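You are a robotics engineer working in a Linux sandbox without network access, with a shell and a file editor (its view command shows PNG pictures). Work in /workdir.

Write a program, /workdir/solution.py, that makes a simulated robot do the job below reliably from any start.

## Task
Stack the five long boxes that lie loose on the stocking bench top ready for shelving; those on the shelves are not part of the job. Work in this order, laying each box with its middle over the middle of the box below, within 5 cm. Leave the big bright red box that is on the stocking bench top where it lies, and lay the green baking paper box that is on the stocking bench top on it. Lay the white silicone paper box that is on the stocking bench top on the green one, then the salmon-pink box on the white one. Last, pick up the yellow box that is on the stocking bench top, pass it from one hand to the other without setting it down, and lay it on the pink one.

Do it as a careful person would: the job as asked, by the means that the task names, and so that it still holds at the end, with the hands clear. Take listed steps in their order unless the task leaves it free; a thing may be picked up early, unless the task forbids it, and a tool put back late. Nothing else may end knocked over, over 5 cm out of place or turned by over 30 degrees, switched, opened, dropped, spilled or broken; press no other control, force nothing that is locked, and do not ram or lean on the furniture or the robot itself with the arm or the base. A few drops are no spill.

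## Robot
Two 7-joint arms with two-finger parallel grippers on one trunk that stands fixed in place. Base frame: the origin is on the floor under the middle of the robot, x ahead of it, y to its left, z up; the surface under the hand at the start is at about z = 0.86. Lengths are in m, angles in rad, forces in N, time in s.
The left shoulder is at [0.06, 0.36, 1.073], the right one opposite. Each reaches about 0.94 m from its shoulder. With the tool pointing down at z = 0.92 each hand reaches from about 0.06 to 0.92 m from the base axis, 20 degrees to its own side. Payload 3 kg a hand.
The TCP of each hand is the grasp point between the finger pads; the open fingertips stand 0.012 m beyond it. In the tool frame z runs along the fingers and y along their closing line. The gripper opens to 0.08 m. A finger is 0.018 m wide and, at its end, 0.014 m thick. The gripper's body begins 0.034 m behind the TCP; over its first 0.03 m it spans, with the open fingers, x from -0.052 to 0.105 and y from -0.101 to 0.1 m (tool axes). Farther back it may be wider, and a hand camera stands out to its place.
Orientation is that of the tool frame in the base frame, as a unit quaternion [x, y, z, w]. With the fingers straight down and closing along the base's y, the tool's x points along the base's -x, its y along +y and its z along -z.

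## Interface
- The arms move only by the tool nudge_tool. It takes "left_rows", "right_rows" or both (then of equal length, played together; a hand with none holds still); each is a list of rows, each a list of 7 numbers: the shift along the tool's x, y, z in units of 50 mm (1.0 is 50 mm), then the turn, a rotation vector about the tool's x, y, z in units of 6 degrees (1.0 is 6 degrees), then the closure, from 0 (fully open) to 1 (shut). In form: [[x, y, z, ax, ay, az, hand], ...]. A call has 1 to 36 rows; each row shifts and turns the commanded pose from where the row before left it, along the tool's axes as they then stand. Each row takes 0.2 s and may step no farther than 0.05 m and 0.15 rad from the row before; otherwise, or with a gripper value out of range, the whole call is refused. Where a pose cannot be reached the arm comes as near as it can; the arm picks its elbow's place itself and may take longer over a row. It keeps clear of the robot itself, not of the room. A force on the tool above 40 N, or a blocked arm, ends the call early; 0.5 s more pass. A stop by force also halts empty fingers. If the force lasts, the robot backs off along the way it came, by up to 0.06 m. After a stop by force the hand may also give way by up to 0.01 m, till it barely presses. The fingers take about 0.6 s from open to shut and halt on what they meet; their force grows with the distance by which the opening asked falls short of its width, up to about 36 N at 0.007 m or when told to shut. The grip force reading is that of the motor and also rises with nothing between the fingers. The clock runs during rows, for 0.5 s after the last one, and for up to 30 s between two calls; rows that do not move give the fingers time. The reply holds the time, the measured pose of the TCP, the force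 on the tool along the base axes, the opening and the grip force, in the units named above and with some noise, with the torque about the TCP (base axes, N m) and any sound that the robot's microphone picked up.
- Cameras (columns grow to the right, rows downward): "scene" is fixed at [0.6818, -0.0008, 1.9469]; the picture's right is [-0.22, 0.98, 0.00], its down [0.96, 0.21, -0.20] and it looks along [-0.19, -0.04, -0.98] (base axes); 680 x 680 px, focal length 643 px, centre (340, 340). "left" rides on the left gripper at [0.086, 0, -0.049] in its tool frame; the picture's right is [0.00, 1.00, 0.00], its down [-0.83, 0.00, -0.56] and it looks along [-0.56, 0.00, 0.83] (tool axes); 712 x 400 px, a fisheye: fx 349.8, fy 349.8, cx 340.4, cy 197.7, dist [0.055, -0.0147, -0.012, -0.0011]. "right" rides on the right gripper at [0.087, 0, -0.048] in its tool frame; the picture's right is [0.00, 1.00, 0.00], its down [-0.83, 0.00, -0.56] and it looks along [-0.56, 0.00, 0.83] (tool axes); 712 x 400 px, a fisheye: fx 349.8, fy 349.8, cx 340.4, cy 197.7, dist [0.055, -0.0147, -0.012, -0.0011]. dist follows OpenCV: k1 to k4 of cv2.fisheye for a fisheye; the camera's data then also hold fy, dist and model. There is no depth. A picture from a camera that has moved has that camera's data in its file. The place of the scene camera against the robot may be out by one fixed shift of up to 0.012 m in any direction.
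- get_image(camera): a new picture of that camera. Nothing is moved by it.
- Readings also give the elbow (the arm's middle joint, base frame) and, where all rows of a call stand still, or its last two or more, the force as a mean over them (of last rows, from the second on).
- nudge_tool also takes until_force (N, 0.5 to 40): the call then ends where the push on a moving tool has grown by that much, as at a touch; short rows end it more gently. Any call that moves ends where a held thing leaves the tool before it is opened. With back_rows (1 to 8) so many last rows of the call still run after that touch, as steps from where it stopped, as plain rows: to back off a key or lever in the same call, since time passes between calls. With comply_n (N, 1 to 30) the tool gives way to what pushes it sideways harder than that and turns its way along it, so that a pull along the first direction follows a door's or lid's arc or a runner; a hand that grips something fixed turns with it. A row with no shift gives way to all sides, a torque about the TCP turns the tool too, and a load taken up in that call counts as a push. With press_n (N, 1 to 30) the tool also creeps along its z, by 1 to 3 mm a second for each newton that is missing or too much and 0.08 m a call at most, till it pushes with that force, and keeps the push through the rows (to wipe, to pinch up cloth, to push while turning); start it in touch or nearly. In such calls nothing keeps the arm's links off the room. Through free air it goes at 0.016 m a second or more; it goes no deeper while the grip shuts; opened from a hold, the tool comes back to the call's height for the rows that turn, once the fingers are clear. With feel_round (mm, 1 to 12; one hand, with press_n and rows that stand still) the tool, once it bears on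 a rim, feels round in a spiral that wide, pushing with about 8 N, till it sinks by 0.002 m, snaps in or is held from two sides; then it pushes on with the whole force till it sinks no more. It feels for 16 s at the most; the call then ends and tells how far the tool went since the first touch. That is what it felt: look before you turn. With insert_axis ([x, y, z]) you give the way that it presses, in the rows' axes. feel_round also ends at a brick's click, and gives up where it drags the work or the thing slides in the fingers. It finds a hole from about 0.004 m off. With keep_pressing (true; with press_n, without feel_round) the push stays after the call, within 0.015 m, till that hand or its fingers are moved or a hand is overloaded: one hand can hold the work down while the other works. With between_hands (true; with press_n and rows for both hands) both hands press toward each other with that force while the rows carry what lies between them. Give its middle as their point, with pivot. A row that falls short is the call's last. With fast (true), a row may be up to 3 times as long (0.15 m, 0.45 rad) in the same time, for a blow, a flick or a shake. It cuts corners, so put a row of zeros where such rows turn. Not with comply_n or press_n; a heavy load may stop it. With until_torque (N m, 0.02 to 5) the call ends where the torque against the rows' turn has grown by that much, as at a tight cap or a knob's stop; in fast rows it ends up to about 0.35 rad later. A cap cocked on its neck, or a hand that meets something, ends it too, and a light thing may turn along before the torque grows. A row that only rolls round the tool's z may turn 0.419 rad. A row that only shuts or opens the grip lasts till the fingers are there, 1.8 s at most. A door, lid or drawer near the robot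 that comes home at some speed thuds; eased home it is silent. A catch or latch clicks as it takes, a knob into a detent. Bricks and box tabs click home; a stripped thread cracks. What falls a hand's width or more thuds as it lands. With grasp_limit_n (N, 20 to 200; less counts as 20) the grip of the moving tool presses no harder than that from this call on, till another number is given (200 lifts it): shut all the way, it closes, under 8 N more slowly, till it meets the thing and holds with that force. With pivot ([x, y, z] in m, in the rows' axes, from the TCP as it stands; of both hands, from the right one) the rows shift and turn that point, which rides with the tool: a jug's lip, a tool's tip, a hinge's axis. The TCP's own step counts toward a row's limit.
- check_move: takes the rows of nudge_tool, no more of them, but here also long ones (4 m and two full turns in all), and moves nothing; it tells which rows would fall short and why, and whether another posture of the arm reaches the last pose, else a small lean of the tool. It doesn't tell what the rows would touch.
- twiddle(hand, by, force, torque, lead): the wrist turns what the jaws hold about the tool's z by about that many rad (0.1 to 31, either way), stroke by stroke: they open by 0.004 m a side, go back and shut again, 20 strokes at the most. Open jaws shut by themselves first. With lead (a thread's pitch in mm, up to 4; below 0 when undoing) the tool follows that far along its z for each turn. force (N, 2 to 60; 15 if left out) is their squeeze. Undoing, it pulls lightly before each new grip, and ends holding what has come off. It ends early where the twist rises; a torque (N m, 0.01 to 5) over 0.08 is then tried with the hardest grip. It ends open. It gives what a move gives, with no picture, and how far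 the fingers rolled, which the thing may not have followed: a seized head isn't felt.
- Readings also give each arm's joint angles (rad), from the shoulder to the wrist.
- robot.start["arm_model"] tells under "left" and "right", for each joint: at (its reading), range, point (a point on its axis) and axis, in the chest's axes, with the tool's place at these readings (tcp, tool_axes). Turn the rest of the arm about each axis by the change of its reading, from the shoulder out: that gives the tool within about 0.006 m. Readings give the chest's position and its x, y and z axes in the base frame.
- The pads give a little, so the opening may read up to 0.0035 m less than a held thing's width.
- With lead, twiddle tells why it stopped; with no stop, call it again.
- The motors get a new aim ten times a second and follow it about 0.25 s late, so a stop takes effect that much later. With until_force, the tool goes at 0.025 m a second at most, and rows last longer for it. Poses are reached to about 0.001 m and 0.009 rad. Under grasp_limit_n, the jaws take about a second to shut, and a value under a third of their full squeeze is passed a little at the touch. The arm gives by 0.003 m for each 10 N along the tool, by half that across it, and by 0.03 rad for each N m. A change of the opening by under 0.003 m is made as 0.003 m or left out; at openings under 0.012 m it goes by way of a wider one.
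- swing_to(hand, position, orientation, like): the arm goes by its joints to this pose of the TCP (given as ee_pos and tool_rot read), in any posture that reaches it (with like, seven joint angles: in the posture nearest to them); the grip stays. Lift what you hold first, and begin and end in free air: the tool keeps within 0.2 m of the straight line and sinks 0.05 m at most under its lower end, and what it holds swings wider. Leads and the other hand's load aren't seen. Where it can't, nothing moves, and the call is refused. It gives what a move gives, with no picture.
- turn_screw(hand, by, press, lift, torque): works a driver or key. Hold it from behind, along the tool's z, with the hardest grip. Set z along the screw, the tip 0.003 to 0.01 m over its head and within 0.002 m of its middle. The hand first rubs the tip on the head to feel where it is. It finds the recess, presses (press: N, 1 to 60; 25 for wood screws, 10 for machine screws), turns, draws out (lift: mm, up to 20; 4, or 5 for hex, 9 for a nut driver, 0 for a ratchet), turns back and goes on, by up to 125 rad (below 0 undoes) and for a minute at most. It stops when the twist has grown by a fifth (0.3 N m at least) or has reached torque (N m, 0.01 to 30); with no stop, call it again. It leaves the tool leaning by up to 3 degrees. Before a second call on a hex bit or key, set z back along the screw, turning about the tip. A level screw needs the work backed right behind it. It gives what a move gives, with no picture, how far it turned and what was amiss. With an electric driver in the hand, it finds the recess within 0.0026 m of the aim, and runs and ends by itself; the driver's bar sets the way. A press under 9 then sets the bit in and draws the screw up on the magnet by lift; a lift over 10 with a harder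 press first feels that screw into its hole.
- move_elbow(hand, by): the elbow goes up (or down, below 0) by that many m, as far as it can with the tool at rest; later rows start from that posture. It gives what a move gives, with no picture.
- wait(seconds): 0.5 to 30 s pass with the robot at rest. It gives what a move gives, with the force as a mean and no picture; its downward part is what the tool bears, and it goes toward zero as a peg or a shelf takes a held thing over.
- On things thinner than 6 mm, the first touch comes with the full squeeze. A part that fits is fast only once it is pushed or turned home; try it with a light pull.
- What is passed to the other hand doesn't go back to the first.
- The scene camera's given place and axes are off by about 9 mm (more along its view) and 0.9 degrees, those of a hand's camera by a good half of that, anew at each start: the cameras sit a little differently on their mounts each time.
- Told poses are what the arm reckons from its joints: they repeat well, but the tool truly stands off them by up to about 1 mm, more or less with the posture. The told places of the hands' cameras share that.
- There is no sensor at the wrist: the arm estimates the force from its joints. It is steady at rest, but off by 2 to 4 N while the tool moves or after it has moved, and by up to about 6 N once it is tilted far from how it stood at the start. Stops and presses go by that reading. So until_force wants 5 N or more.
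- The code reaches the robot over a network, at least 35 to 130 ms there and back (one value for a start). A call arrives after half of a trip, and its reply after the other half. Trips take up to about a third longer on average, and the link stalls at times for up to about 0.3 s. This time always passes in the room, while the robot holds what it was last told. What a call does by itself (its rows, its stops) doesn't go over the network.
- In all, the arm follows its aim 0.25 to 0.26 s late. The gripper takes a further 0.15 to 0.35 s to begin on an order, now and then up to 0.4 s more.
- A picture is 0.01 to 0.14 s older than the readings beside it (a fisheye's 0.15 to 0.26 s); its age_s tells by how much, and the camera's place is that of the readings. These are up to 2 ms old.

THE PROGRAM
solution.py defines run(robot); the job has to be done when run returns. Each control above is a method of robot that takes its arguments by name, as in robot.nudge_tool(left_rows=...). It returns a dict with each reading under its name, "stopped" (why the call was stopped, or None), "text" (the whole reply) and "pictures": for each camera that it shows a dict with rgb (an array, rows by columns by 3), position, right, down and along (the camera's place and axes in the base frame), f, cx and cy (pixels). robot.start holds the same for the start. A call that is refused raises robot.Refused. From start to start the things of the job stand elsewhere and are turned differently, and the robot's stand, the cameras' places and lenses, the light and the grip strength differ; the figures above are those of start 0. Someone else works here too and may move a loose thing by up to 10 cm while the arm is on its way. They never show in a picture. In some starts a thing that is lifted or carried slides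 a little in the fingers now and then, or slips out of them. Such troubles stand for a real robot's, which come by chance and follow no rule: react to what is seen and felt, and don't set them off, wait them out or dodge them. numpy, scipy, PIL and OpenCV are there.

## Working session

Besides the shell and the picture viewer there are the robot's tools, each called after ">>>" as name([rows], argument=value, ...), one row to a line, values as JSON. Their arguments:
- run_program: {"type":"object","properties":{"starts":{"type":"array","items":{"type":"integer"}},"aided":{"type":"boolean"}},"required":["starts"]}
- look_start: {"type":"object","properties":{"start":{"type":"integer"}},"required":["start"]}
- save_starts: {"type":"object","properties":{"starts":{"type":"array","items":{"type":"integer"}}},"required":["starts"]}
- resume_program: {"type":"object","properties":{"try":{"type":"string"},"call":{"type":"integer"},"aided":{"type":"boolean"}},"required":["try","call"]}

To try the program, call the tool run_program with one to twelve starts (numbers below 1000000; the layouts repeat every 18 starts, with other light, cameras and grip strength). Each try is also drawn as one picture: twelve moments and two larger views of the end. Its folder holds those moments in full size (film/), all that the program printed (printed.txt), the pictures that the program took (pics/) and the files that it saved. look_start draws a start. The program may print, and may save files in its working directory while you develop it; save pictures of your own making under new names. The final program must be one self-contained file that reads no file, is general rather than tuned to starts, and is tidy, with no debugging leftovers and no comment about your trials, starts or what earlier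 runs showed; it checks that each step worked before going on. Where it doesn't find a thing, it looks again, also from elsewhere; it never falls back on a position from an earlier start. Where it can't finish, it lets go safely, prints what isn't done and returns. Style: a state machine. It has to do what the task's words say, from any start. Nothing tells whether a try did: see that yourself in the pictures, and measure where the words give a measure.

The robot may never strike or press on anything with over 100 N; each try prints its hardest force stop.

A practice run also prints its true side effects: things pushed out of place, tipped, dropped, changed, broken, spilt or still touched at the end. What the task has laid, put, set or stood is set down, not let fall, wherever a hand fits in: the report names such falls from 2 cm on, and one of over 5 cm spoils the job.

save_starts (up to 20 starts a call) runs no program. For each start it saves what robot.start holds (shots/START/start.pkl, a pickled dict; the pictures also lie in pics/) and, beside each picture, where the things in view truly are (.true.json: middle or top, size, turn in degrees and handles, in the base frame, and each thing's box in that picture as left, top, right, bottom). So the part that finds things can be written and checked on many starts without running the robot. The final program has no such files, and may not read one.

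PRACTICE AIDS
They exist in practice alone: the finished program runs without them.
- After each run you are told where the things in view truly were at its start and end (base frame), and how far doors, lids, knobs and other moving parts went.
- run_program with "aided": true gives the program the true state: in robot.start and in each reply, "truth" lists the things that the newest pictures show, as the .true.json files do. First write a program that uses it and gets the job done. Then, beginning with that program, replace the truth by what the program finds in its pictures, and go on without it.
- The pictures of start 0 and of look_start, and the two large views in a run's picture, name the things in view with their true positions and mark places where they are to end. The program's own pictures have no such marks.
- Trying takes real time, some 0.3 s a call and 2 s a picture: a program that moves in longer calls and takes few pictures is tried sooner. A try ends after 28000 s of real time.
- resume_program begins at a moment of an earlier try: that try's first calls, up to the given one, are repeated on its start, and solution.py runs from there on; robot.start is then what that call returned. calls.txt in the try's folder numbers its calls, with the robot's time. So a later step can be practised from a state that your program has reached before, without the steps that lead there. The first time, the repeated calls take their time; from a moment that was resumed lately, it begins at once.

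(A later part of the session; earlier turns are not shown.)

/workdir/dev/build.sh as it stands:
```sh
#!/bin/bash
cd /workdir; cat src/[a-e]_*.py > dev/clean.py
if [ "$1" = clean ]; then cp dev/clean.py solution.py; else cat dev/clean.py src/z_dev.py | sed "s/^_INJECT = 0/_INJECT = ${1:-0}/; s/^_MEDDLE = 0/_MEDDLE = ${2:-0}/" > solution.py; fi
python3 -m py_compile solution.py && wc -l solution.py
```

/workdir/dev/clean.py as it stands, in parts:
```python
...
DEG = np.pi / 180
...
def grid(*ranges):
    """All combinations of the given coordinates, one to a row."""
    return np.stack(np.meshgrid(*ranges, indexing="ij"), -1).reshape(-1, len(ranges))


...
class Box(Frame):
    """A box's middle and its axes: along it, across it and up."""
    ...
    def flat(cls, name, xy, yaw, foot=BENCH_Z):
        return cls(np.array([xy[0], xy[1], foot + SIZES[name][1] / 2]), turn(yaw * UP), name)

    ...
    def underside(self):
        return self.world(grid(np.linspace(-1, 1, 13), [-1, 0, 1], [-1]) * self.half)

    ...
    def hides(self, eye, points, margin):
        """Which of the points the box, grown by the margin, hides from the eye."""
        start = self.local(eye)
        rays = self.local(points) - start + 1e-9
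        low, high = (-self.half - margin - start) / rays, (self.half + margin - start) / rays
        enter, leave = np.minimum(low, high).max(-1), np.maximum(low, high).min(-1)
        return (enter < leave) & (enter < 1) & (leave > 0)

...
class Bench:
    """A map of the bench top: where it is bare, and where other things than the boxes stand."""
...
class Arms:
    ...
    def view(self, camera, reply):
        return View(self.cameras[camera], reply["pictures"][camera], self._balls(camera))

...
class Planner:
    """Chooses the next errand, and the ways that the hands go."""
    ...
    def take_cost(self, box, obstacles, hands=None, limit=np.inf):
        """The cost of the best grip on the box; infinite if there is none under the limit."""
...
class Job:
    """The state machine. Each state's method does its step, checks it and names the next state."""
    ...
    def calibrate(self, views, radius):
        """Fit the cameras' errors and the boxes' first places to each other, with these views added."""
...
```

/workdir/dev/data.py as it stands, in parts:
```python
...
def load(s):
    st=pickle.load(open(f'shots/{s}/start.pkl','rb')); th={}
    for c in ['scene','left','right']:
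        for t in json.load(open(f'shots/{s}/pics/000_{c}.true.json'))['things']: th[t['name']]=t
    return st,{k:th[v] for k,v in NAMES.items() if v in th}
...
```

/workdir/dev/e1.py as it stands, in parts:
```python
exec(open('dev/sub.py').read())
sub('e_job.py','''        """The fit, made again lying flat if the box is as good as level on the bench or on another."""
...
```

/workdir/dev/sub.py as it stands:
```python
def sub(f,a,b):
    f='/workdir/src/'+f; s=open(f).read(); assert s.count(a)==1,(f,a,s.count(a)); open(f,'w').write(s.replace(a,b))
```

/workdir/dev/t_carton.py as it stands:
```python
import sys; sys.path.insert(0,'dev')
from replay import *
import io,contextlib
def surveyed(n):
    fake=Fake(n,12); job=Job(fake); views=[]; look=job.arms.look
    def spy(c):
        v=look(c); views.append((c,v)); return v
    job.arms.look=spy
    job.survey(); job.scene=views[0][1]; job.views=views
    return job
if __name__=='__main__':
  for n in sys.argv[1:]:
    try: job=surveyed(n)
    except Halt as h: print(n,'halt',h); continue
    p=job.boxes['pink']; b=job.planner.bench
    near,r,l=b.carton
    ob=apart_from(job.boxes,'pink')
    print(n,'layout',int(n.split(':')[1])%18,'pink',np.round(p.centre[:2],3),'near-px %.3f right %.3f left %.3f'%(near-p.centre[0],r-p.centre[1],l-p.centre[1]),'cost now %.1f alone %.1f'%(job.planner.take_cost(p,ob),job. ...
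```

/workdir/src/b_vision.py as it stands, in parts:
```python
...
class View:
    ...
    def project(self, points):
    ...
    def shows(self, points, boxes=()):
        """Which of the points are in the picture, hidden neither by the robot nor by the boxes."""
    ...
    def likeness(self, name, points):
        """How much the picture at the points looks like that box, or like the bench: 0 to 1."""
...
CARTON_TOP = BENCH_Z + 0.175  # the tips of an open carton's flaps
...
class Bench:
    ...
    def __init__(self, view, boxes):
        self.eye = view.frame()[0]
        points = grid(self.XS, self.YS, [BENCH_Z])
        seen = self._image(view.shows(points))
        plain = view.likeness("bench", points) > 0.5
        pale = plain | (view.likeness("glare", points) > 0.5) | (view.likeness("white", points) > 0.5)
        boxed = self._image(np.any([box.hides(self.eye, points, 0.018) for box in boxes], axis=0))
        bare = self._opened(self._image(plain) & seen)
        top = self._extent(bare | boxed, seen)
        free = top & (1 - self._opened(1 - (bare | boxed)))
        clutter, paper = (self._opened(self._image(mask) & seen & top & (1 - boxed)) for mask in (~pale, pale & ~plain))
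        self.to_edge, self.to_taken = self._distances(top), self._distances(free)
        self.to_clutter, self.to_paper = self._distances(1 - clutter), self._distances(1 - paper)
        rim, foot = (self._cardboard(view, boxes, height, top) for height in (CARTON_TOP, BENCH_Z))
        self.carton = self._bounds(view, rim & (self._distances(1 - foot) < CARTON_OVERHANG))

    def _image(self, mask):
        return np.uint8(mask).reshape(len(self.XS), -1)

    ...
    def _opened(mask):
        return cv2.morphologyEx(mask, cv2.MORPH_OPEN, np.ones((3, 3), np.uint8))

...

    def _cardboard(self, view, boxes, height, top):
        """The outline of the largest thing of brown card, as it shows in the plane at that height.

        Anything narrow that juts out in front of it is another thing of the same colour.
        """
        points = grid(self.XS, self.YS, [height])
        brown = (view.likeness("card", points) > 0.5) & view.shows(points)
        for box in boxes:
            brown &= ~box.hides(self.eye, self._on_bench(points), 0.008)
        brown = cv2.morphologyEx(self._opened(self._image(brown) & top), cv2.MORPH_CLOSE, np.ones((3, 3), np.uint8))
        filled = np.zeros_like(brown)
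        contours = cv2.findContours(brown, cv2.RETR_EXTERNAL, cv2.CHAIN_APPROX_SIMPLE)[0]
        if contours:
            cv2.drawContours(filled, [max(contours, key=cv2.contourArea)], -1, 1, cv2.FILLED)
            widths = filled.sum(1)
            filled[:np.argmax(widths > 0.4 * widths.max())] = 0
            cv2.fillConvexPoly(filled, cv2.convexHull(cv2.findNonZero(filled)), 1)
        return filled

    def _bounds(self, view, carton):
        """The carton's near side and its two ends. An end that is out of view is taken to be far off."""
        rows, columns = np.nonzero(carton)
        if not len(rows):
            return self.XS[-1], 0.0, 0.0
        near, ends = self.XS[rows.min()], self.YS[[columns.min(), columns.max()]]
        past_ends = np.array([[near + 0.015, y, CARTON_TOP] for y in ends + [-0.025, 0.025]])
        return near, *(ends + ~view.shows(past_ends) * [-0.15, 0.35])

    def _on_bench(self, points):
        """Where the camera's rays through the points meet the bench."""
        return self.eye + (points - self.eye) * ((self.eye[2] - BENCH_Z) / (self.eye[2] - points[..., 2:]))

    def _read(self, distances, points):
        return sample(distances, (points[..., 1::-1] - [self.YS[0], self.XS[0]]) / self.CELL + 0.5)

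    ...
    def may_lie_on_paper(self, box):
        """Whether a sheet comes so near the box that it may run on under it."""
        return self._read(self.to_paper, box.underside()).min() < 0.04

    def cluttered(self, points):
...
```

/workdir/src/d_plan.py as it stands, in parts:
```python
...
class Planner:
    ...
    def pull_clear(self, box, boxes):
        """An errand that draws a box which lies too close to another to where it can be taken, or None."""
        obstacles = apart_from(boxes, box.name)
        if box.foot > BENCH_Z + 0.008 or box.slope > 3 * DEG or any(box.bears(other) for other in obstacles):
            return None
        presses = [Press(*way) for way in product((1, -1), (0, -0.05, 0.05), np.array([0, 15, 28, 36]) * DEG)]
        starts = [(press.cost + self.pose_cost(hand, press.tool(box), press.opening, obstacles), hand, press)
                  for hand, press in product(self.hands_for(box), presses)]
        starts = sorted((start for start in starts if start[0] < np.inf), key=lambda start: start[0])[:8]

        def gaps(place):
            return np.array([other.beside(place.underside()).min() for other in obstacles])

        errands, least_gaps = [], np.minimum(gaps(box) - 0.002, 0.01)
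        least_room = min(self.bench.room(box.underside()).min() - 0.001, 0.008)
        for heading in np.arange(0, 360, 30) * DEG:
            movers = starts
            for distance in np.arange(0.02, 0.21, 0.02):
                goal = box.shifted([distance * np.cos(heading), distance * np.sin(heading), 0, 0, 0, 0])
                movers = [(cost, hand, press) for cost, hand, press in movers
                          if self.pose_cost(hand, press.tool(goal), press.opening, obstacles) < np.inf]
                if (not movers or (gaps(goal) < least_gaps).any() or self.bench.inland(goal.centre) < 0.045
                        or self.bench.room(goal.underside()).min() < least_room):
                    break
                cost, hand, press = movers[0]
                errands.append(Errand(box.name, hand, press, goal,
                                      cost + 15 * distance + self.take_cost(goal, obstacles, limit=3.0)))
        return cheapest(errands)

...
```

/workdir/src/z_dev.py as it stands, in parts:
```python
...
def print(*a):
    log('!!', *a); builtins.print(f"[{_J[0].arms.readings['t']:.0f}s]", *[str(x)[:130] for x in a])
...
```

```bash
cd /workdir; python3 - <<'EOF'
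exec(open('dev/sub.py').read())
sub('b_vision.py','''        pale = plain | (view.likeness("glare", points) > 0.5) | (view.likeness("white", points) > 0.5)
''','''        bright = (view.likeness("glare", points) > 0.5) | (view.likeness("white", points) > 0.5)
''')
sub('b_vision.py','''        clutter, paper = (self._opened(self._image(mask) & seen & top & (1 - boxed)) for mask in (~pale, pale & ~plain))
''','''        clutter, paper = (self._opened(self._image(mask) & seen & top & (1 - boxed)) for mask in (~plain & ~bright, bright))
''')
EOF
dev/build.sh; cat > dev/t_paper.py <<'EOF'
import sys; sys.path.insert(0,'dev')
from t_carton import *
for n in sys.argv[1:]:
    job=surveyed(n); b=job.planner.bench
    pap=' '.join(f"{k[0]}{b._read(b.to_paper,x.underside()).min()*1000:.0f}" for k,x in job.boxes.items())
    m=b.to_paper==0; r,c=np.nonzero(m); p=job.boxes['pink'].centre
    far=np.hypot(b.XS[r]-p[0]+0.045,b.YS[c]-p[1]-0.19)>0.1
    print(f"{n:7s} L{int(n.split(':')[1])%18:2d} {pap:28s} cells {m.sum()} elsewhere {far.sum()}",flush=True)
EOF
L=$(ls -d runs/02[7-9]* runs/03* | sed -E 's#runs/0*([0-9]+)_start([0-9]+)#\1:\2#')
(echo $L | tr ' ' '\n' | awk 'NR%2==0' | xargs python3 dev/t_paper.py > dev/c1.txt 2>&1 &) ; echo $L | tr ' ' '\n' | awk 'NR%2==1' | xargs python3 dev/t_paper.py > dev/c2.txt 2>&1; sleep 10; cat dev/c1.txt dev/c2.txt | sort -k2,3 | cut -c1-150 | awk '{printf "%s | ", $0; if (NR%2==0) print ""}' | sed 's/  */ /g'
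```

```text
1822 solution.py
27:36 L 0 r425 g366 y89 p20 w330 cells 259 elsewhere 0 | 28:54 L 0 r426 g364 y86 p34 w334 cells 195 elsewhere 0 | 
29:72 L 0 r425 g362 y85 p33 w333 cells 271 elsewhere 0 | 27:37 L 1 r494 g433 y163 p23 w415 cells 207 elsewhere 0 | 
29:73 L 1 r466 g431 y161 p19 w329 cells 299 elsewhere 15 | 28:56 L 2 r429 g328 y206 p29 w378 cells 272 elsewhere 0 | 
29:74 L 2 r428 g328 y205 p20 w376 cells 230 elsewhere 0 | 28:57 L 3 r306 g429 y167 p23 w350 cells 268 elsewhere 25 | 
28:58 L 4 r511 g439 y176 p30 w249 cells 255 elsewhere 0 | 28:59 L 5 r319 g412 y194 p23 w217 cells 362 elsewhere 87 | 
27:42 L 6 r316 g384 y120 p20 w390 cells 290 elsewhere 0 | 28:61 L 7 r315 g414 y163 p24 w428 cells 678 elsewhere 396 | 
28:62 L 8 r325 g326 y182 p20 w383 cells 317 elsewhere 0 | 27:27 L 9 r357 g490 y155 p20 w384 cells 246 elsewhere 0 | 
28:45 L 9 r356 g489 y153 p22 w383 cells 282 elsewhere 0 | 29:81 L 9 r355 g489 y150 p20 w384 cells 274 elsewhere 0 | 
27:28 L10 r312 g360 y24 p22 w404 cells 267 elsewhere 0 | 27:29 L11 r316 g388 y98 p22 w320 cells 257 elsewhere 0 | 
29:83 L11 r317 g387 y98 p28 w322 cells 297 elsewhere 0 | 27:30 L12 r315 g425 y20 p19 w296 cells 304 elsewhere 27 | 
27:31 L13 r315 g507 y67 p22 w421 cells 307 elsewhere 0 | 28:67 L13 r315 g506 y67 p22 w422 cells 274 elsewhere 0 | 
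29:86 L14 r391 g372 y20 p24 w468 cells 213 elsewhere 58 | 27:32 L14 r397 g383 y33 p21 w470 cells 115 elsewhere 0 | 
28:69 L15 r127 g120 y121 p18 w312 cells 333 elsewhere 49 | 27:33 L15 r458 g425 y121 p23 w321 cells 279 elsewhere 0 | 
28:70 L16 r320 g323 y128 p29 w473 cells 292 elsewhere 0 | 27:34 L16 r322 g324 y132 p32 w472 cells 274 elsewhere 0 | 
27:35 L17 r278 g111 y94 p22 w405 cells 410 elsewhere 139 | 28:71 L17 r427 g392 y93 p24 w404 cells 281 elsewhere 0 | 
30:198 L 0 r426 g365 y65 p18 w330 cells 410 elsewhere 96 | 32:252 L 0 r426 g364 y86 p20 w331 cells 279 elsewhere 0 | 
34:306 L 0 r426 g364 y86 p23 w332 cells 223 elsewhere 0 | 30:199 L 1 r495 g432 y161 p19 w410 cells 242 elsewhere 0 | 
32:253 L 1 r490 g428 y157 p22 w410 cells 255 elsewhere 0 | 34:307 L 1 r495 g432 y163 p22 w416 cells 238 elsewhere 0 | 
30:200 L 2 r430 g328 y206 p19 w376 cells 255 elsewhere 0 | 32:254 L 2 r430 g328 y206 p32 w379 cells 207 elsewhere 0 | 
33:272 L 2 r429 g328 y208 p19 w294 cells 328 elsewhere 51 | 34:308 L 2 r428 g320 y205 p39 w269 cells 246 elsewhere 42 | 
30:201 L 3 r307 g432 y167 p24 w350 cells 201 elsewhere 0 | 32:255 L 3 r307 g430 y166 p23 w350 cells 283 elsewhere 0 | 
34:309 L 3 r305 g429 y166 p33 w351 cells 210 elsewhere 0 | 30:202 L 4 r515 g440 y176 p23 w247 cells 258 elsewhere 0 | 
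32:256 L 4 r471 g437 y176 p19 w164 cells 279 elsewhere 9 | 33:274 L 4 r511 g438 y174 p20 w243 cells 230 elsewhere 0 | 
34:310 L 4 r518 g442 y177 p41 w259 cells 204 elsewhere 0 | 30:203 L 5 r315 g412 y194 p24 w224 cells 315 elsewhere 9 | 
32:257 L 5 r318 g412 y194 p18 w325 cells 250 elsewhere 0 | 33:275 L 5 r217 g188 y195 p18 w320 cells 288 elsewhere 9 | 
34:311 L 5 r313 g410 y192 p35 w323 cells 245 elsewhere 0 | 30:204 L 6 r315 g383 y119 p30 w391 cells 405 elsewhere 113 | 
32:258 L 6 r317 g384 y121 p19 w389 cells 302 elsewhere 0 | 30:205 L 7 r305 g376 y154 p20 w425 cells 348 elsewhere 42 | 
32:259 L 7 r314 g412 y165 p20 w427 cells 265 elsewhere 0 | 30:206 L 8 r326 g329 y184 p19 w384 cells 214 elsewhere 0 | 
32:260 L 8 r325 g327 y182 p20 w384 cells 230 elsewhere 0 | 33:278 L 8 r324 g327 y184 p19 w383 cells 269 elsewhere 0 | 
30:207 L 9 r356 g489 y154 p21 w384 cells 277 elsewhere 0 | 32:261 L 9 r358 g491 y154 p21 w385 cells 269 elsewhere 0 | 
33:280 L10 r312 g359 y24 p22 w299 cells 283 elsewhere 57 | 30:208 L10 r314 g361 y24 p18 w405 cells 240 elsewhere 0 | 
32:262 L10 r314 g362 y27 p19 w404 cells 223 elsewhere 0 | 30:209 L11 r316 g388 y98 p23 w230 cells 354 elsewhere 72 | 
32:263 L11 r316 g387 y97 p18 w319 cells 258 elsewhere 0 | 33:281 L11 r316 g387 y97 p23 w320 cells 88 elsewhere 0 | 
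31:210 L12 r314 g425 y21 p23 w267 cells 474 elsewhere 172 | 31:228 L12 r315 g424 y19 p24 w423 cells 301 elsewhere 0 | 
34:300 L12 r318 g427 y19 p19 w271 cells 327 elsewhere 82 | 31:211 L13 r314 g505 y67 p23 w421 cells 535 elsewhere 240 | 
34:301 L13 r314 g505 y67 p22 w421 cells 252 elsewhere 0 | 31:229 L13 r320 g510 y67 p18 w426 cells 289 elsewhere 0 | 
34:302 L14 r390 g371 y19 p35 w470 cells 170 elsewhere 0 | 31:212 L14 r392 g373 y21 p28 w469 cells 215 elsewhere 0 | 
31:230 L14 r392 g375 y24 p20 w468 cells 501 elsewhere 309 | 33:284 L14 r393 g373 y19 p22 w469 cells 198 elsewhere 27 | 
34:303 L15 r394 g429 y120 p19 w233 cells 399 elsewhere 106 | 31:231 L15 r425 g426 y122 p20 w257 cells 317 elsewhere 16 | 
31:213 L15 r458 g425 y121 p26 w322 cells 303 elsewhere 0 | 34:304 L16 r319 g320 y128 p23 w471 cells 246 elsewhere 0 | 
31:232 L16 r320 g321 y129 p32 w473 cells 214 elsewhere 0 | 31:214 L16 r321 g322 y129 p18 w471 cells 316 elsewhere 0 | 
31:215 L17 r426 g391 y93 p23 w405 cells 317 elsewhere 0 | 31:233 L17 r426 g392 y93 p27 w405 cells 301 elsewhere 0 | 
33:287 L17 r430 g396 y94 p22 w404 cells 273 elsewhere 0 | 34:305 L17 r431 g397 y94 p33 w412 cells 77 elsewhere 0 | 
```

```bash
cd /workdir; python3 - <<'EOF'
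exec(open('dev/sub.py').read())
sub('b_vision.py','box.underside()).min() < 0.04\n','box.underside()).min() < 0.05\n')
sub('d_plan.py','''        for heading in np.arange(0, 360, 30) * DEG:
            movers = starts
            for distance in np.arange(0.02, 0.21, 0.02):
''','''        farthest = 0.04 if self.bench.may_lie_on_paper(box) else 0.2  # a sheet under it would be dragged along
        for heading in np.arange(0, 360, 30) * DEG:
            movers = starts
            for distance in np.arange(0.02, farthest + 0.01, 0.02):
''')
EOF
dev/build.sh; cat dev/data.py; ls shots | tr '\n' ' '
```

```text
1823 solution.py
import json,pickle,glob,numpy as np
NAMES={'red':'zip bag box','green':'baking paper box','white':'silicone paper box','pink':'kitchen foil box','yellow':'cling film box'}
def starts(): return sorted(int(p.split('/')[1]) for p in glob.glob('shots/*'))
def load(s):
    st=pickle.load(open(f'shots/{s}/start.pkl','rb')); th={}
    for c in ['scene','left','right']:
        for t in json.load(open(f'shots/{s}/pics/000_{c}.true.json'))['things']: th[t['name']]=t
    return st,{k:th[v] for k,v in NAMES.items() if v in th}
def proj(p,X):
    d=X-p['position']; x,y,z=d@p['right'],d@p['down'],d@p['along']
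    if 'dist' in p:
        r=np.hypot(x,y); t=np.arctan2(r,z); k=p['dist']; td=t*(1+k[0]*t**2+k[1]*t**4+k[2]*t**6+k[3]*t**8)
        return np.stack([p['f']*td*x/r+p['cx'],p['fy']*td*y/r+p['cy']],-1)
    return np.stack([p['f']*x/z+p['cx'],p['f']*y/z+p['cy']],-1)
0 1 10 100 101 102 103 104 105 106 107 108 109 11 110 111 112 113 114 115 116 117 118 119 12 120 121 122 123 124 125 126 127 128 129 13 130 131 132 133 134 135 136 137 138 139 14 15 16 17 2 3 4 5 6 7 8 9 
```

>>> save_starts(starts=[140,141,142,143,144,145,146,147,148,149,150,151,152,153,154,155,156,157,158,159])

```text
shots/140: start.pkl, pics/000_scene.true.json, pics/000_right.true.json, pics/000_left.true.json
shots/141: start.pkl, pics/000_scene.true.json, pics/000_right.true.json, pics/000_left.true.json
shots/142: start.pkl, pics/000_scene.true.json, pics/000_right.true.json, pics/000_left.true.json
shots/143: start.pkl, pics/000_scene.true.json, pics/000_right.true.json, pics/000_left.true.json
shots/144: start.pkl, pics/000_scene.true.json, pics/000_right.true.json, pics/000_left.true.json
shots/145: start.pkl, pics/000_scene.true.json, pics/000_right.true.json, pics/000_left.true.json
shots/146: start.pkl, pics/000_scene.true.json, pics/000_right.true.json, pics/000_left.true.json
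shots/147: start.pkl, pics/000_scene.true.json, pics/000_right.true.json, pics/000_left.true.json
shots/148: start.pkl, pics/000_scene.true.json, pics/000_right.true.json, pics/000_left.true.json
shots/149: start.pkl, pics/000_scene.true.json, pics/000_right.true.json, pics/000_left.true.json
shots/150: start.pkl, pics/000_scene.true.json, pics/000_right.true.json, pics/000_left.true.json
shots/151: start.pkl, pics/000_scene.true.json, pics/000_right.true.json, pics/000_left.true.json
shots/152: start.pkl, pics/000_scene.true.json, pics/000_right.true.json, pics/000_left.true.json
shots/153: start.pkl, pics/000_scene.true.json, pics/000_right.true.json, pics/000_left.true.json
shots/154: start.pkl, pics/000_scene.true.json, pics/000_right.true.json, pics/000_left.true.json
shots/155: start.pkl, pics/000_scene.true.json, pics/000_right.true.json, pics/000_left.true.json
shots/156: start.pkl, pics/000_scene.true.json, pics/000_right.true.json, pics/000_left.true.json
shots/157: start.pkl, pics/000_scene.true.json, pics/000_right.true.json, pics/000_left.true.json
shots/158: start.pkl, pics/000_scene.true.json, pics/000_right.true.json, pics/000_left.true.json
shots/159: start.pkl, pics/000_scene.true.json, pics/000_right.true.json, pics/000_left.true.json
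```

```bash
cd /workdir; cat > dev/t_carton4.py <<'EOF'
import sys; sys.path.insert(0,'dev')
from data import *
exec(open('dev/clean.py').read())
for s in map(int,sys.argv[1:]):
    st,th=load(s); job=Job(type('R',(),{'start':st})); scene=job.arms.view('scene',st)
    if len(th)<5: print(s,'truth incomplete'); continue
    truth={n:Box.flat(n,t['centre'],t['yaw']*DEG) for n,t in th.items()}
    job.boxes=dict(truth); job.first_places=dict(truth); job.untouched=set(truth)
    job.calibrate([scene,*job.first_views],0.06)
    b=Bench(scene,job.boxes.values()); p=job.boxes['pink']; near,r,l=b.carton; pl=Planner(b)
    print(f"{s:4d} L{s%18:2d} near {near-p.centre[0]:.3f} r {r-p.centre[1]:.3f} l {l-p.centre[1]:.3f} paper {b.may_lie_on_paper(p)} cost {pl.take_cost(p,[]):.1f}",flush=True)
EOF
(python3 dev/t_carton4.py $(seq 100 2 159) $(seq 0 2 17) > dev/c1.txt 2>&1 &) ; python3 dev/t_carton4.py $(seq 101 2 159) $(seq 1 2 17) > dev/c2.txt 2>&1; sleep 8; cat dev/c1.txt dev/c2.txt | sort -n | sed 's/  */ /g' | awk '{printf "%s |", $0; if (NR%2==0) print ""}'
```

```text
 0 L 0 near 0.118 r -0.203 l 0.382 paper True cost 0.0 | 1 L 1 near 0.119 r -0.211 l 0.419 paper False cost 0.0 |
 2 L 2 near 0.117 r -0.219 l 0.436 paper True cost 0.0 | 3 L 3 near 0.120 r -0.215 l 0.130 paper True cost 0.0 |
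 4 L 4 near 0.116 r -0.218 l 0.127 paper True cost 0.0 | 5 L 5 near 0.120 r -0.216 l 0.454 paper False cost 0.0 |
 6 L 6 near 0.118 r -0.215 l 0.490 paper True cost 0.0 | 7 L 7 near 0.116 r -0.212 l 0.453 paper True cost 0.0 |
 8 L 8 near 0.120 r -0.218 l 0.167 paper True cost 0.0 | 9 L 9 near 0.120 r -0.217 l 0.128 paper True cost 0.0 |
 10 L10 near 0.117 r -0.214 l 0.166 paper True cost 0.0 | 11 L11 near 0.121 r -0.214 l 0.161 paper True cost 0.0 |
 12 L12 near 0.116 r -0.214 l 0.476 paper True cost 0.0 | 13 L13 near 0.116 r -0.216 l 0.434 paper True cost 0.0 |
 14 L14 near 0.118 r -0.215 l 0.165 paper True cost 0.0 | 15 L15 near 0.119 r -0.216 l 0.499 paper True cost 0.0 |
 16 L16 near 0.118 r -0.216 l 0.154 paper True cost 0.3 | 17 L17 near 0.117 r -0.214 l 0.421 paper True cost 0.0 |
 100 L10 near 0.117 r -0.216 l 0.169 paper True cost 0.0 | 101 L11 near 0.117 r -0.215 l 0.130 paper True cost 0.0 |
 102 L12 near 0.120 r -0.215 l 0.500 paper True cost 0.0 | 103 L13 near 0.117 r -0.214 l 0.126 paper True cost 0.3 |
 104 L14 near 0.116 r -0.212 l 0.163 paper True cost 0.3 | 105 L15 near 0.118 r -0.213 l 0.432 paper True cost 0.0 |
 106 L16 near 0.118 r -0.218 l 0.172 paper False cost 0.0 | 107 L17 near 0.119 r -0.192 l 0.243 paper False cost 0.0 |
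 108 L 0 near 0.116 r -0.213 l 0.457 paper True cost 0.0 | 109 L 1 near 0.119 r -0.216 l 0.164 paper True cost 0.0 |
 110 L 2 near 0.119 r -0.214 l 0.471 paper True cost 0.0 | 111 L 3 near 0.117 r -0.218 l 0.477 paper True cost 0.0 |
 112 L 4 near 0.121 r -0.214 l 0.166 paper True cost 0.0 | 113 L 5 near 0.118 r -0.216 l 0.154 paper False cost 0.0 |
 114 L 6 near 0.117 r -0.216 l 0.159 paper True cost 0.0 | 115 L 7 near 0.119 r -0.214 l 0.421 paper True cost 0.0 |
 116 L 8 near 0.120 r -0.219 l 0.166 paper True cost 0.0 | 117 L 9 near 0.115 r -0.215 l 0.405 paper True cost 0.1 |
 118 L10 near 0.120 r -0.214 l 0.441 paper True cost 0.0 | 119 L11 near 0.118 r -0.215 l 0.165 paper True cost 0.0 |
 120 L12 near 0.116 r -0.215 l 0.475 paper True cost 0.0 | 121 L13 near 0.116 r -0.214 l 0.121 paper True cost 0.1 |
 122 L14 near 0.118 r -0.216 l 0.459 paper True cost 0.2 | 123 L15 near 0.120 r -0.219 l 0.161 paper True cost 0.0 |
 124 L16 near 0.115 r -0.216 l 0.149 paper True cost 0.5 | 125 L17 near 0.119 r -0.216 l 0.499 paper True cost 0.0 |
 126 L 0 near 0.120 r -0.218 l 0.127 paper True cost 0.0 | 127 L 1 near 0.299 r -0.219 l 0.236 paper True cost 0.0 |
 128 L 2 near 0.115 r -0.215 l 0.385 paper True cost 0.2 | 129 L 3 near 0.119 r -0.217 l 0.028 paper False cost 0.0 |
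 130 L 4 near 0.117 r -0.216 l 0.159 paper True cost 0.0 | 131 L 5 near 0.116 r -0.212 l 0.448 paper True cost 0.0 |
 132 L 6 near 0.116 r -0.218 l 0.462 paper True cost 0.1 | 133 L 7 near 0.117 r -0.217 l 0.498 paper True cost 0.0 |
 134 L 8 near 0.117 r -0.214 l 0.461 paper True cost 0.0 | 135 L 9 near 0.117 r -0.212 l 0.168 paper True cost 0.0 |
 136 L10 near 0.117 r -0.180 l 0.405 paper True cost 0.0 | 137 L11 near 0.117 r -0.216 l 0.369 paper True cost 0.0 |
 138 L12 near 0.117 r -0.214 l 0.126 paper True cost 0.0 | 139 L13 near 0.115 r -0.178 l 0.162 paper True cost 0.2 |
 140 L14 near 0.118 r -0.214 l 0.166 paper True cost 0.2 | 141 L15 near 0.117 r -0.216 l 0.164 paper False cost 0.0 |
 142 L16 near 0.118 r -0.221 l 0.349 paper False cost 0.0 | 143 L17 near 0.115 r -0.213 l 0.517 paper True cost 0.5 |
 144 L 0 near 0.120 r -0.217 l 0.498 paper True cost 0.0 | 145 L 1 near 0.241 r -0.213 l 0.247 paper False cost 0.0 |
 146 L 2 near 0.118 r -0.218 l 0.407 paper True cost 0.0 | 147 L 3 near 0.263 r -0.217 l 0.443 paper False cost 0.0 |
 148 L 4 near 0.118 r -0.217 l 0.458 paper True cost 0.0 | 149 L 5 near 0.119 r -0.211 l 0.164 paper True cost 0.0 |
 150 L 6 near 0.120 r -0.213 l 0.167 paper False cost 0.0 | 151 L 7 near 0.117 r -0.211 l 0.124 paper True cost 0.0 |
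 152 L 8 near 0.118 r -0.216 l 0.494 paper True cost 0.0 | 153 L 9 near 0.119 r -0.214 l 0.156 paper True cost 0.0 |
 154 L10 near 0.116 r -0.212 l 0.163 paper False cost 0.0 | 155 L11 near 0.121 r -0.217 l 0.158 paper True cost 0.0 |
 156 L12 near 0.115 r -0.212 l 0.498 paper True cost 0.5 | 157 L13 near 0.116 r -0.214 l 0.446 paper True cost 0.0 |
 158 L14 near 0.119 r -0.223 l 0.442 paper True cost 0.2 | 159 L15 near 0.118 r -0.209 l 0.476 paper False cost 0.0 |
```

```bash
cd /workdir; python3 - <<'EOF'
import cv2,numpy as np
cv2.imwrite('dev/a.png',np.hstack([cv2.resize(cv2.imread(f'shots/{s}/pics/000_scene.png'),None,fx=.65,fy=.65,interpolation=cv2.INTER_AREA) for s in (127,145,147)]))
EOF
```

```text
(no output)
```

View /workdir/dev/a.png

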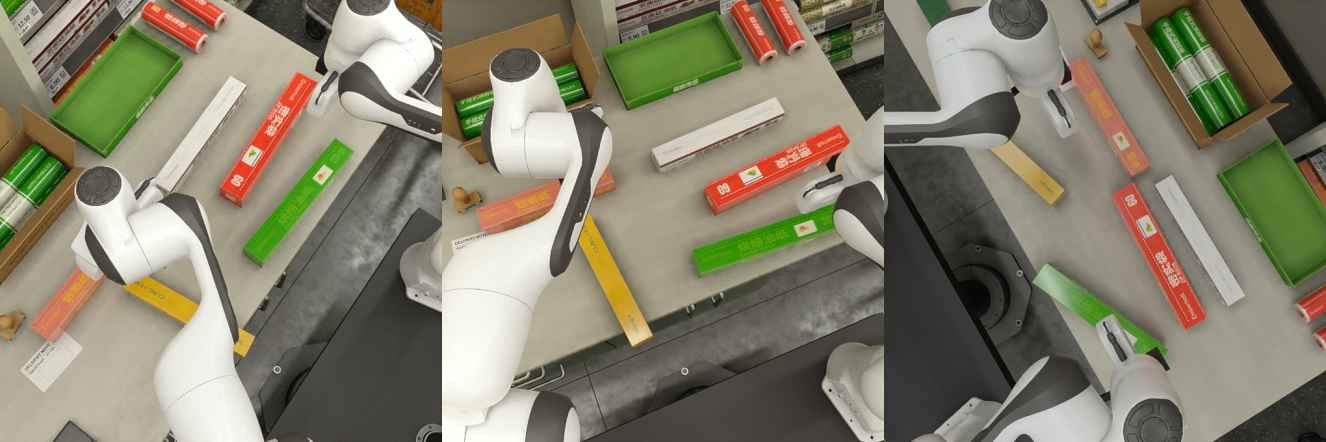

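```bash
cd /workdir; python3 - <<'EOF'
exec(open('dev/sub.py').read())
sub('b_vision.py','''            widths = filled.sum(1)
            filled[:np.argmax(widths > 0.4 * widths.max())] = 0
''','''            widths = filled.sum(1) * self.CELL
            jut = self.XS[np.argmax(widths > 0.1)] - self.XS[np.argmax(widths > 0)]
            if 0 < jut < 0.05:
                filled[:np.argmax(widths > 0.1)] = 0
''')
EOF
dev/build.sh; python3 dev/t_carton4.py 127 145 147 129 107; python3 dev/t_carton.py 34:308 34:310
cat > dev/t_carton5.py <<'EOF'
import sys; sys.path.insert(0,'dev')
from data import *
exec(open('dev/clean.py').read())
ims=[]
for s in map(int,sys.argv[1:]):
    st,th=load(s); job=Job(type('R',(),{'start':st})); v=job.arms.view('scene',st)
    truth={n:Box.flat(n,t['centre'],t['yaw']*DEG) for n,t in th.items()}
    job.boxes=dict(truth); job.first_places=dict(truth); job.untouched=set(truth)
    job.calibrate([v,*job.first_views],0.06); b=Bench(v,job.boxes.values())
    P=grid(Bench.XS,Bench.YS,[CARTON_TOP]); brown=(v.likeness('card',P)>0.5); sh=v.shows(P)
    im=np.ascontiguousarray(v.lens['rgb'][...,::-1]).copy()
    for u,k in zip(v.project(P[brown]),sh[brown]): cv2.circle(im,tuple(np.int32(u).tolist()),0,(255,0,0) if k else (0,255,255),-1)
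    near,r,l=b.carton
    u=v.project(np.array([[near,r,CARTON_TOP],[near,min(l,0.6),CARTON_TOP]])); cv2.line(im,*[tuple(np.int32(x).tolist()) for x in u],(0,0,255),1)
    ims.append(im[:420])
cv2.imwrite('dev/a.png',np.hstack(ims))
EOF
python3 dev/t_carton5.py 145 147
```

```text
1825 solution.py
 127 L 1 near 0.179 r -0.219 l -0.094 paper True cost 0.0
 145 L 1 near 0.196 r -0.213 l 0.252 paper False cost 0.0
 147 L 3 near 0.163 r -0.217 l 0.093 paper False cost 0.0
 129 L 3 near 0.119 r -0.217 l 0.028 paper False cost 0.0
 107 L17 near 0.119 r -0.192 l 0.243 paper False cost 0.0
34:308 layout 2 pink [0.706 0.281] near-px 0.114 right -0.186 left 0.459 cost now 0.6 alone 0.6
34:310 layout 4 pink [0.708 0.083] near-px 0.117 right -0.213 left 0.167 cost now 0.3 alone 0.3
```

View /workdir/dev/a.png

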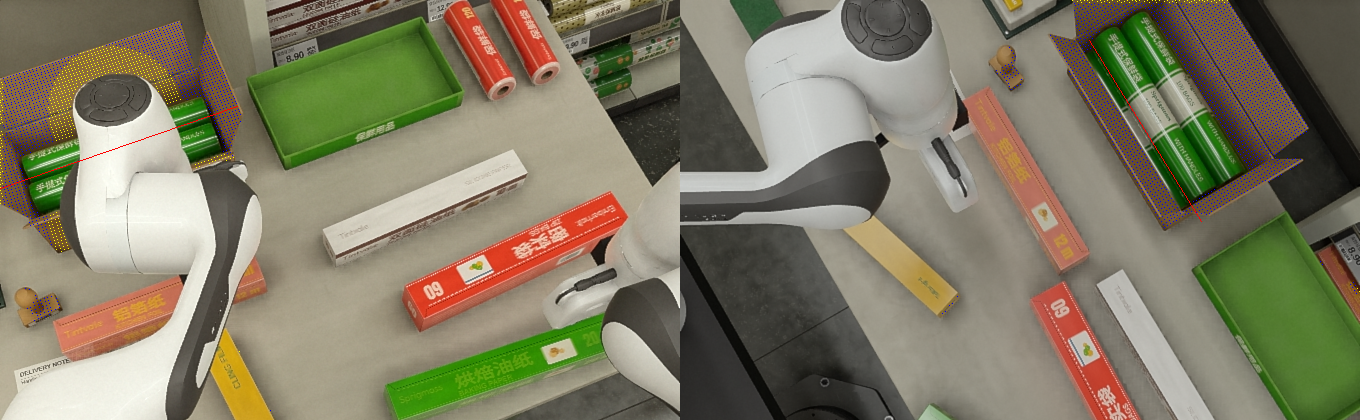

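```bash
cd /workdir; python3 - <<'EOF'
s=open('src/b_vision.py').read()
a=s.index('    def _cardboard('); b=s.index('    def _bounds(')
s=s[:a]+'''    def _cardboard(self, view, boxes, height, top):
        """The carton's outline as it shows in the plane at that height: the large patches of brown card.

        What is small, or narrow and juts out in front, is another thing of the same colour.
        """
        def patches(mask, gap):
            closed = cv2.morphologyEx(mask, cv2.MORPH_CLOSE, np.ones((gap, gap), np.uint8))
            return sorted(cv2.findContours(closed, cv2.RETR_EXTERNAL, cv2.CHAIN_APPROX_SIMPLE)[0], key=cv2.contourArea)

        def filled(contours):
            return cv2.drawContours(np.zeros_like(top), contours, -1, 1, cv2.FILLED)

        points = grid(self.XS, self.YS, [height])
        brown = (view.likeness("card", points) > 0.5) & view.shows(points)
        for box in boxes:
            brown &= ~box.hides(self.eye, self._on_bench(points), 0.008)
        flaps = [patch for patch in patches(self._opened(self._image(brown) & top), 3)
                 if cv2.contourArea(patch) * self.CELL ** 2 > 0.004]
        carton = filled(patches(filled(flaps), 9)[-1:])
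        first, wide = (np.argmax(carton.sum(1) * self.CELL > width) for width in (0.0, 0.1))
        if (wide - first) * self.CELL < 0.05:
            carton[:wide] = 0
        return filled([cv2.convexHull(cv2.findNonZero(carton))] if flaps else [])

'''+s[b:]
open('src/b_vision.py','w').write(s)
EOF
dev/build.sh
(python3 dev/t_carton4.py $(seq 100 2 159) $(seq 0 2 17) > dev/c1.txt 2>&1 &) ; python3 dev/t_carton4.py $(seq 101 2 159) $(seq 1 2 17) > dev/c2.txt 2>&1; sleep 8; cat dev/c1.txt dev/c2.txt | sort -n | sed 's/L */L/' | awk '{n++; if ($4<0.112||$4>0.123||$6>-0.2||$6<-0.225||$8<0.11||$12>1) print} END{print n}'
L=$(ls -d runs/02[7-9]* runs/03* | sed -E 's#runs/0*([0-9]+)_start([0-9]+)#\1:\2#')
(echo $L | tr ' ' '\n' | awk 'NR%2==0' | xargs python3 dev/t_carton.py > dev/c3.txt 2>&1 &) ; echo $L | tr ' ' '\n' | awk 'NR%2==1' | xargs python3 dev/t_carton.py > dev/c4.txt 2>&1; sleep 8;  cat dev/c3.txt dev/c4.txt | sed 's/pink.*near-px//' | awk '{n++; if ($4<0.112||$4>0.123||$6>-0.2||$6<-0.225||$8<0.11||$13>1) print} END{print n}'
```

```text
1828 solution.py
 107 L17 near 0.539 r -0.232 l -0.232 paper False cost 0.0
 127 L1 near 0.179 r -0.219 l -0.094 paper True cost 0.0
 129 L3 near 0.119 r -0.217 l 0.028 paper False cost 0.0
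 136 L10 near 0.117 r -0.180 l 0.405 paper True cost 0.0
 139 L13 near 0.115 r -0.178 l 0.162 paper True cost 0.2
 145 L1 near 0.196 r -0.213 l 0.247 paper False cost 0.0
78
29:86 layout 14  0.119 right -0.232 left 0.118 cost now 0.5 alone 0.4
30:201 layout 3  0.119 right -0.230 left 0.420 cost now 0.0 alone 0.0
33:281 layout 11  0.120 right -0.190 left 0.455 cost now 0.0 alone 0.0
33:287 layout 17  0.116 right -0.192 left 0.458 cost now 0.0 alone 0.0
34:311 layout 5  0.118 right -0.177 left 0.438 cost now 0.0 alone 0.0
34:306 layout 0  0.120 right -0.234 left 0.466 cost now 0.0 alone 0.0
34:308 layout 2  0.114 right -0.186 left 0.459 cost now 0.6 alone 0.6
86
```

```bash
cd /workdir; sed -i 's/ims.append(im\[:420\])/ims.append(im)/' dev/t_carton5.py; python3 dev/t_carton5.py 107 129
```

```text
(no output)
```

View /workdir/dev/a.png

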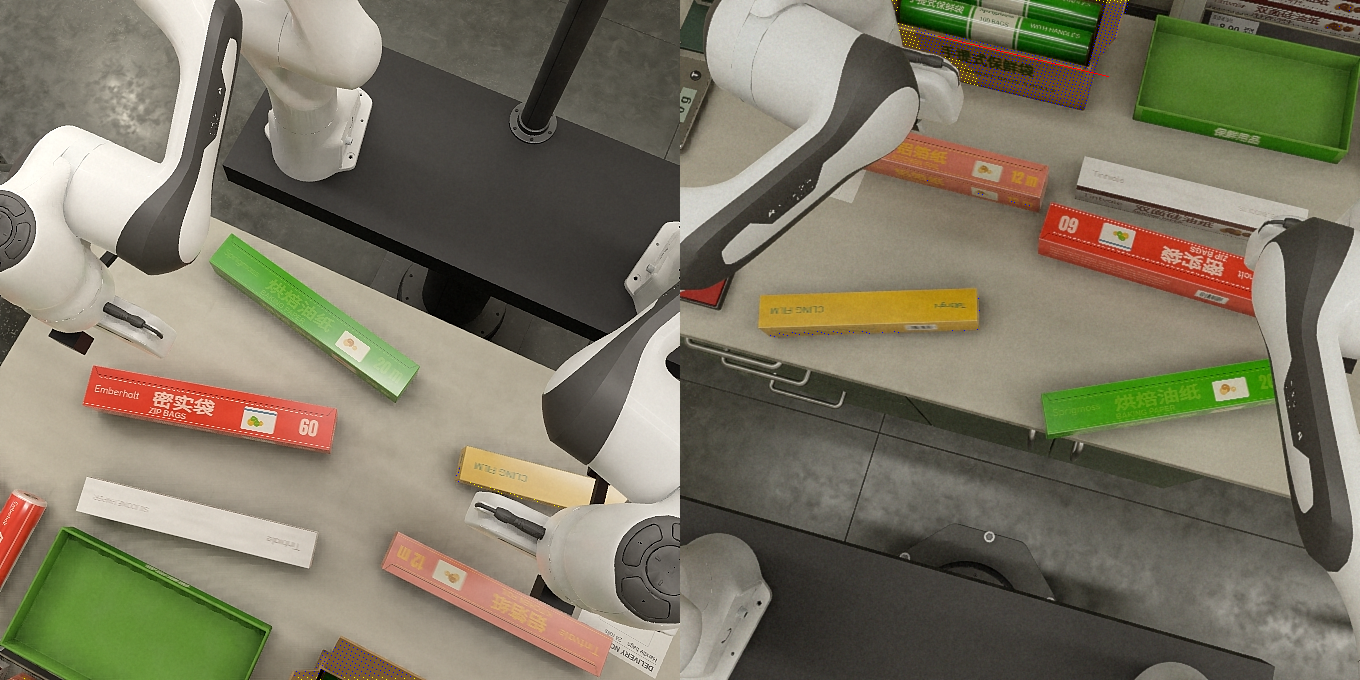

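```bash
cd /workdir; python3 - <<'EOF'
exec(open('dev/sub.py').read())
sub('b_vision.py','''        flaps = [patch for patch in patches(self._opened(self._image(brown) & top), 3)
                 if cv2.contourArea(patch) * self.CELL ** 2 > 0.004]
        carton = filled(patches(filled(flaps), 9)[-1:])
        first, wide = (np.argmax(carton.sum(1) * self.CELL > width) for width in (0.0, 0.1))
        if (wide - first) * self.CELL < 0.05:
            carton[:wide] = 0
        return filled([cv2.convexHull(cv2.findNonZero(carton))] if flaps else [])
''','''        found = patches(self._opened(self._image(brown) & top), 3)
        flaps = [patch for patch in found[:-1] if cv2.contourArea(patch) * self.CELL ** 2 > 0.004] + found[-1:]
        carton = filled(patches(filled(flaps), 9)[-1:])
        widths = carton.sum(1) * self.CELL
        tip, front = np.argmax(widths > 0), np.argmax(widths[2:] - widths[:-2] > 0.08) + 1
        if (front - tip) * self.CELL < 0.05:
            carton[:front] = 0
        return filled([cv2.convexHull(cv2.findNonZero(carton))] if found else [])
''')
EOF
dev/build.sh
(python3 dev/t_carton4.py $(seq 100 2 159) $(seq 0 2 17) > dev/c1.txt 2>&1 &) ; python3 dev/t_carton4.py $(seq 101 2 159) $(seq 1 2 17) > dev/c2.txt 2>&1; sleep 8; cat dev/c1.txt dev/c2.txt | sort -n | sed 's/L */L/' | awk '{n++; if ($4<0.112||$4>0.123||$6>-0.2||$6<-0.225||$8<0.11||$12>1) print} END{print n}'
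L=$(ls -d runs/02[7-9]* runs/03* | sed -E 's#runs/0*([0-9]+)_start([0-9]+)#\1:\2#')
(echo $L | tr ' ' '\n' | awk 'NR%2==0' | xargs python3 dev/t_carton.py > dev/c3.txt 2>&1 &) ; echo $L | tr ' ' '\n' | awk 'NR%2==1' | xargs python3 dev/t_carton.py > dev/c4.txt 2>&1; sleep 8;  cat dev/c3.txt dev/c4.txt | sed 's/pink.*near-px//' | awk '{n++; if ($4<0.112||$4>0.123||$6>-0.2||$6<-0.225||$8<0.11||$13>1) print} END{print n}'
```

```text
1829 solution.py
 107 L17 near 0.119 r -0.192 l 0.243 paper False cost 0.0
 127 L1 near 0.179 r -0.219 l -0.094 paper True cost 0.0
 129 L3 near 0.119 r -0.217 l 0.028 paper False cost 0.0
 136 L10 near 0.117 r -0.180 l 0.405 paper True cost 0.0
 139 L13 near 0.115 r -0.178 l 0.162 paper True cost 0.2
 143 L17 near 0.110 r -0.213 l 0.517 paper True cost 1.3
 145 L1 near 0.196 r -0.213 l 0.247 paper False cost 0.0
 156 L12 near 0.110 r -0.212 l 0.498 paper True cost 1.3
78
29:86 layout 14  0.119 right -0.232 left 0.118 cost now 0.5 alone 0.4
30:201 layout 3  0.119 right -0.230 left 0.420 cost now 0.0 alone 0.0
33:281 layout 11  0.120 right -0.190 left 0.455 cost now 0.0 alone 0.0
33:287 layout 17  0.116 right -0.192 left 0.458 cost now 0.0 alone 0.0
34:311 layout 5  0.118 right -0.177 left 0.438 cost now 0.0 alone 0.0
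34:306 layout 0  0.115 right -0.234 left 0.466 cost now 0.2 alone 0.2
34:308 layout 2  0.109 right -0.186 left 0.459 cost now 1.5 alone 1.5
86
```

>>> save_starts(starts=[160,161,162,163,164,165,166,167,168,169,170,171,172,173,174,175,176,177,178,179])

```text
shots/160: start.pkl, pics/000_scene.true.json, pics/000_right.true.json, pics/000_left.true.json
shots/161: start.pkl, pics/000_scene.true.json, pics/000_right.true.json, pics/000_left.true.json
shots/162: start.pkl, pics/000_scene.true.json, pics/000_right.true.json, pics/000_left.true.json
shots/163: start.pkl, pics/000_scene.true.json, pics/000_right.true.json, pics/000_left.true.json
shots/164: start.pkl, pics/000_scene.true.json, pics/000_right.true.json, pics/000_left.true.json
shots/165: start.pkl, pics/000_scene.true.json, pics/000_right.true.json, pics/000_left.true.json
shots/166: start.pkl, pics/000_scene.true.json, pics/000_right.true.json, pics/000_left.true.json
shots/167: start.pkl, pics/000_scene.true.json, pics/000_right.true.json, pics/000_left.true.json
shots/168: start.pkl, pics/000_scene.true.json, pics/000_right.true.json, pics/000_left.true.json
shots/169: start.pkl, pics/000_scene.true.json, pics/000_right.true.json, pics/000_left.true.json
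shots/170: start.pkl, pics/000_scene.true.json, pics/000_right.true.json, pics/000_left.true.json
shots/171: start.pkl, pics/000_scene.true.json, pics/000_right.true.json, pics/000_left.true.json
shots/172: start.pkl, pics/000_scene.true.json, pics/000_right.true.json, pics/000_left.true.json
shots/173: start.pkl, pics/000_scene.true.json, pics/000_right.true.json, pics/000_left.true.json
shots/174: start.pkl, pics/000_scene.true.json, pics/000_right.true.json, pics/000_left.true.json
shots/175: start.pkl, pics/000_scene.true.json, pics/000_right.true.json, pics/000_left.true.json
shots/176: start.pkl, pics/000_scene.true.json, pics/000_right.true.json, pics/000_left.true.json
shots/177: start.pkl, pics/000_scene.true.json, pics/000_right.true.json, pics/000_left.true.json
shots/178: start.pkl, pics/000_scene.true.json, pics/000_right.true.json, pics/000_left.true.json
shots/179: start.pkl, pics/000_scene.true.json, pics/000_right.true.json, pics/000_left.true.json
```

```bash
cd /workdir; sed -i 's/widths\[:-2\] > 0.08) + 1/widths[:-2] > 0.08) + 2/' src/b_vision.py; dev/build.sh
(python3 dev/t_carton4.py $(seq 100 2 179) $(seq 0 2 17) > dev/c1.txt 2>&1 &) ; python3 dev/t_carton4.py $(seq 101 2 179) $(seq 1 2 17) > dev/c2.txt 2>&1; sleep 8; cat dev/c1.txt dev/c2.txt | sort -n | sed 's/L */L/' | awk '{n++; if ($4<0.112||$4>0.123||$6>-0.2||$6<-0.225||$8<0.11||$12>1) print} END{print n}'
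L=$(ls -d runs/02[7-9]* runs/03* | sed -E 's#runs/0*([0-9]+)_start([0-9]+)#\1:\2#')
(echo $L | tr ' ' '\n' | awk 'NR%2==0' | xargs python3 dev/t_carton.py > dev/c3.txt 2>&1 &) ; echo $L | tr ' ' '\n' | awk 'NR%2==1' | xargs python3 dev/t_carton.py > dev/c4.txt 2>&1; sleep 8;  cat dev/c3.txt dev/c4.txt | sed 's/pink.*near-px//' | awk '{n++; if ($4<0.112||$4>0.123||$6>-0.2||$6<-0.225||$8<0.11||$13>1) print} END{print n}'
```

```text
1829 solution.py
 107 L17 near 0.119 r -0.192 l 0.243 paper False cost 0.0
 127 L1 near 0.179 r -0.219 l -0.094 paper True cost 0.0
 129 L3 near 0.119 r -0.217 l 0.028 paper False cost 0.0
 136 L10 near 0.117 r -0.180 l 0.405 paper True cost 0.0
 139 L13 near 0.115 r -0.178 l 0.162 paper True cost 0.2
 145 L1 near 0.196 r -0.213 l 0.247 paper False cost 0.0
 164 L2 near 0.118 r -0.180 l 0.490 paper True cost 0.0
 166 L4 near 0.114 r -0.231 l 0.174 paper True cost 0.3
 176 L14 near 0.119 r -0.238 l 0.162 paper True cost 0.4
98
29:86 layout 14  0.119 right -0.232 left 0.118 cost now 0.5 alone 0.4
30:201 layout 3  0.119 right -0.230 left 0.420 cost now 0.0 alone 0.0
33:281 layout 11  0.120 right -0.190 left 0.455 cost now 0.0 alone 0.0
33:287 layout 17  0.116 right -0.192 left 0.458 cost now 0.0 alone 0.0
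34:311 layout 5  0.118 right -0.177 left 0.438 cost now 0.0 alone 0.0
34:306 layout 0  0.120 right -0.234 left 0.466 cost now 0.0 alone 0.0
34:308 layout 2  0.114 right -0.186 left 0.459 cost now 0.6 alone 0.6
86
```

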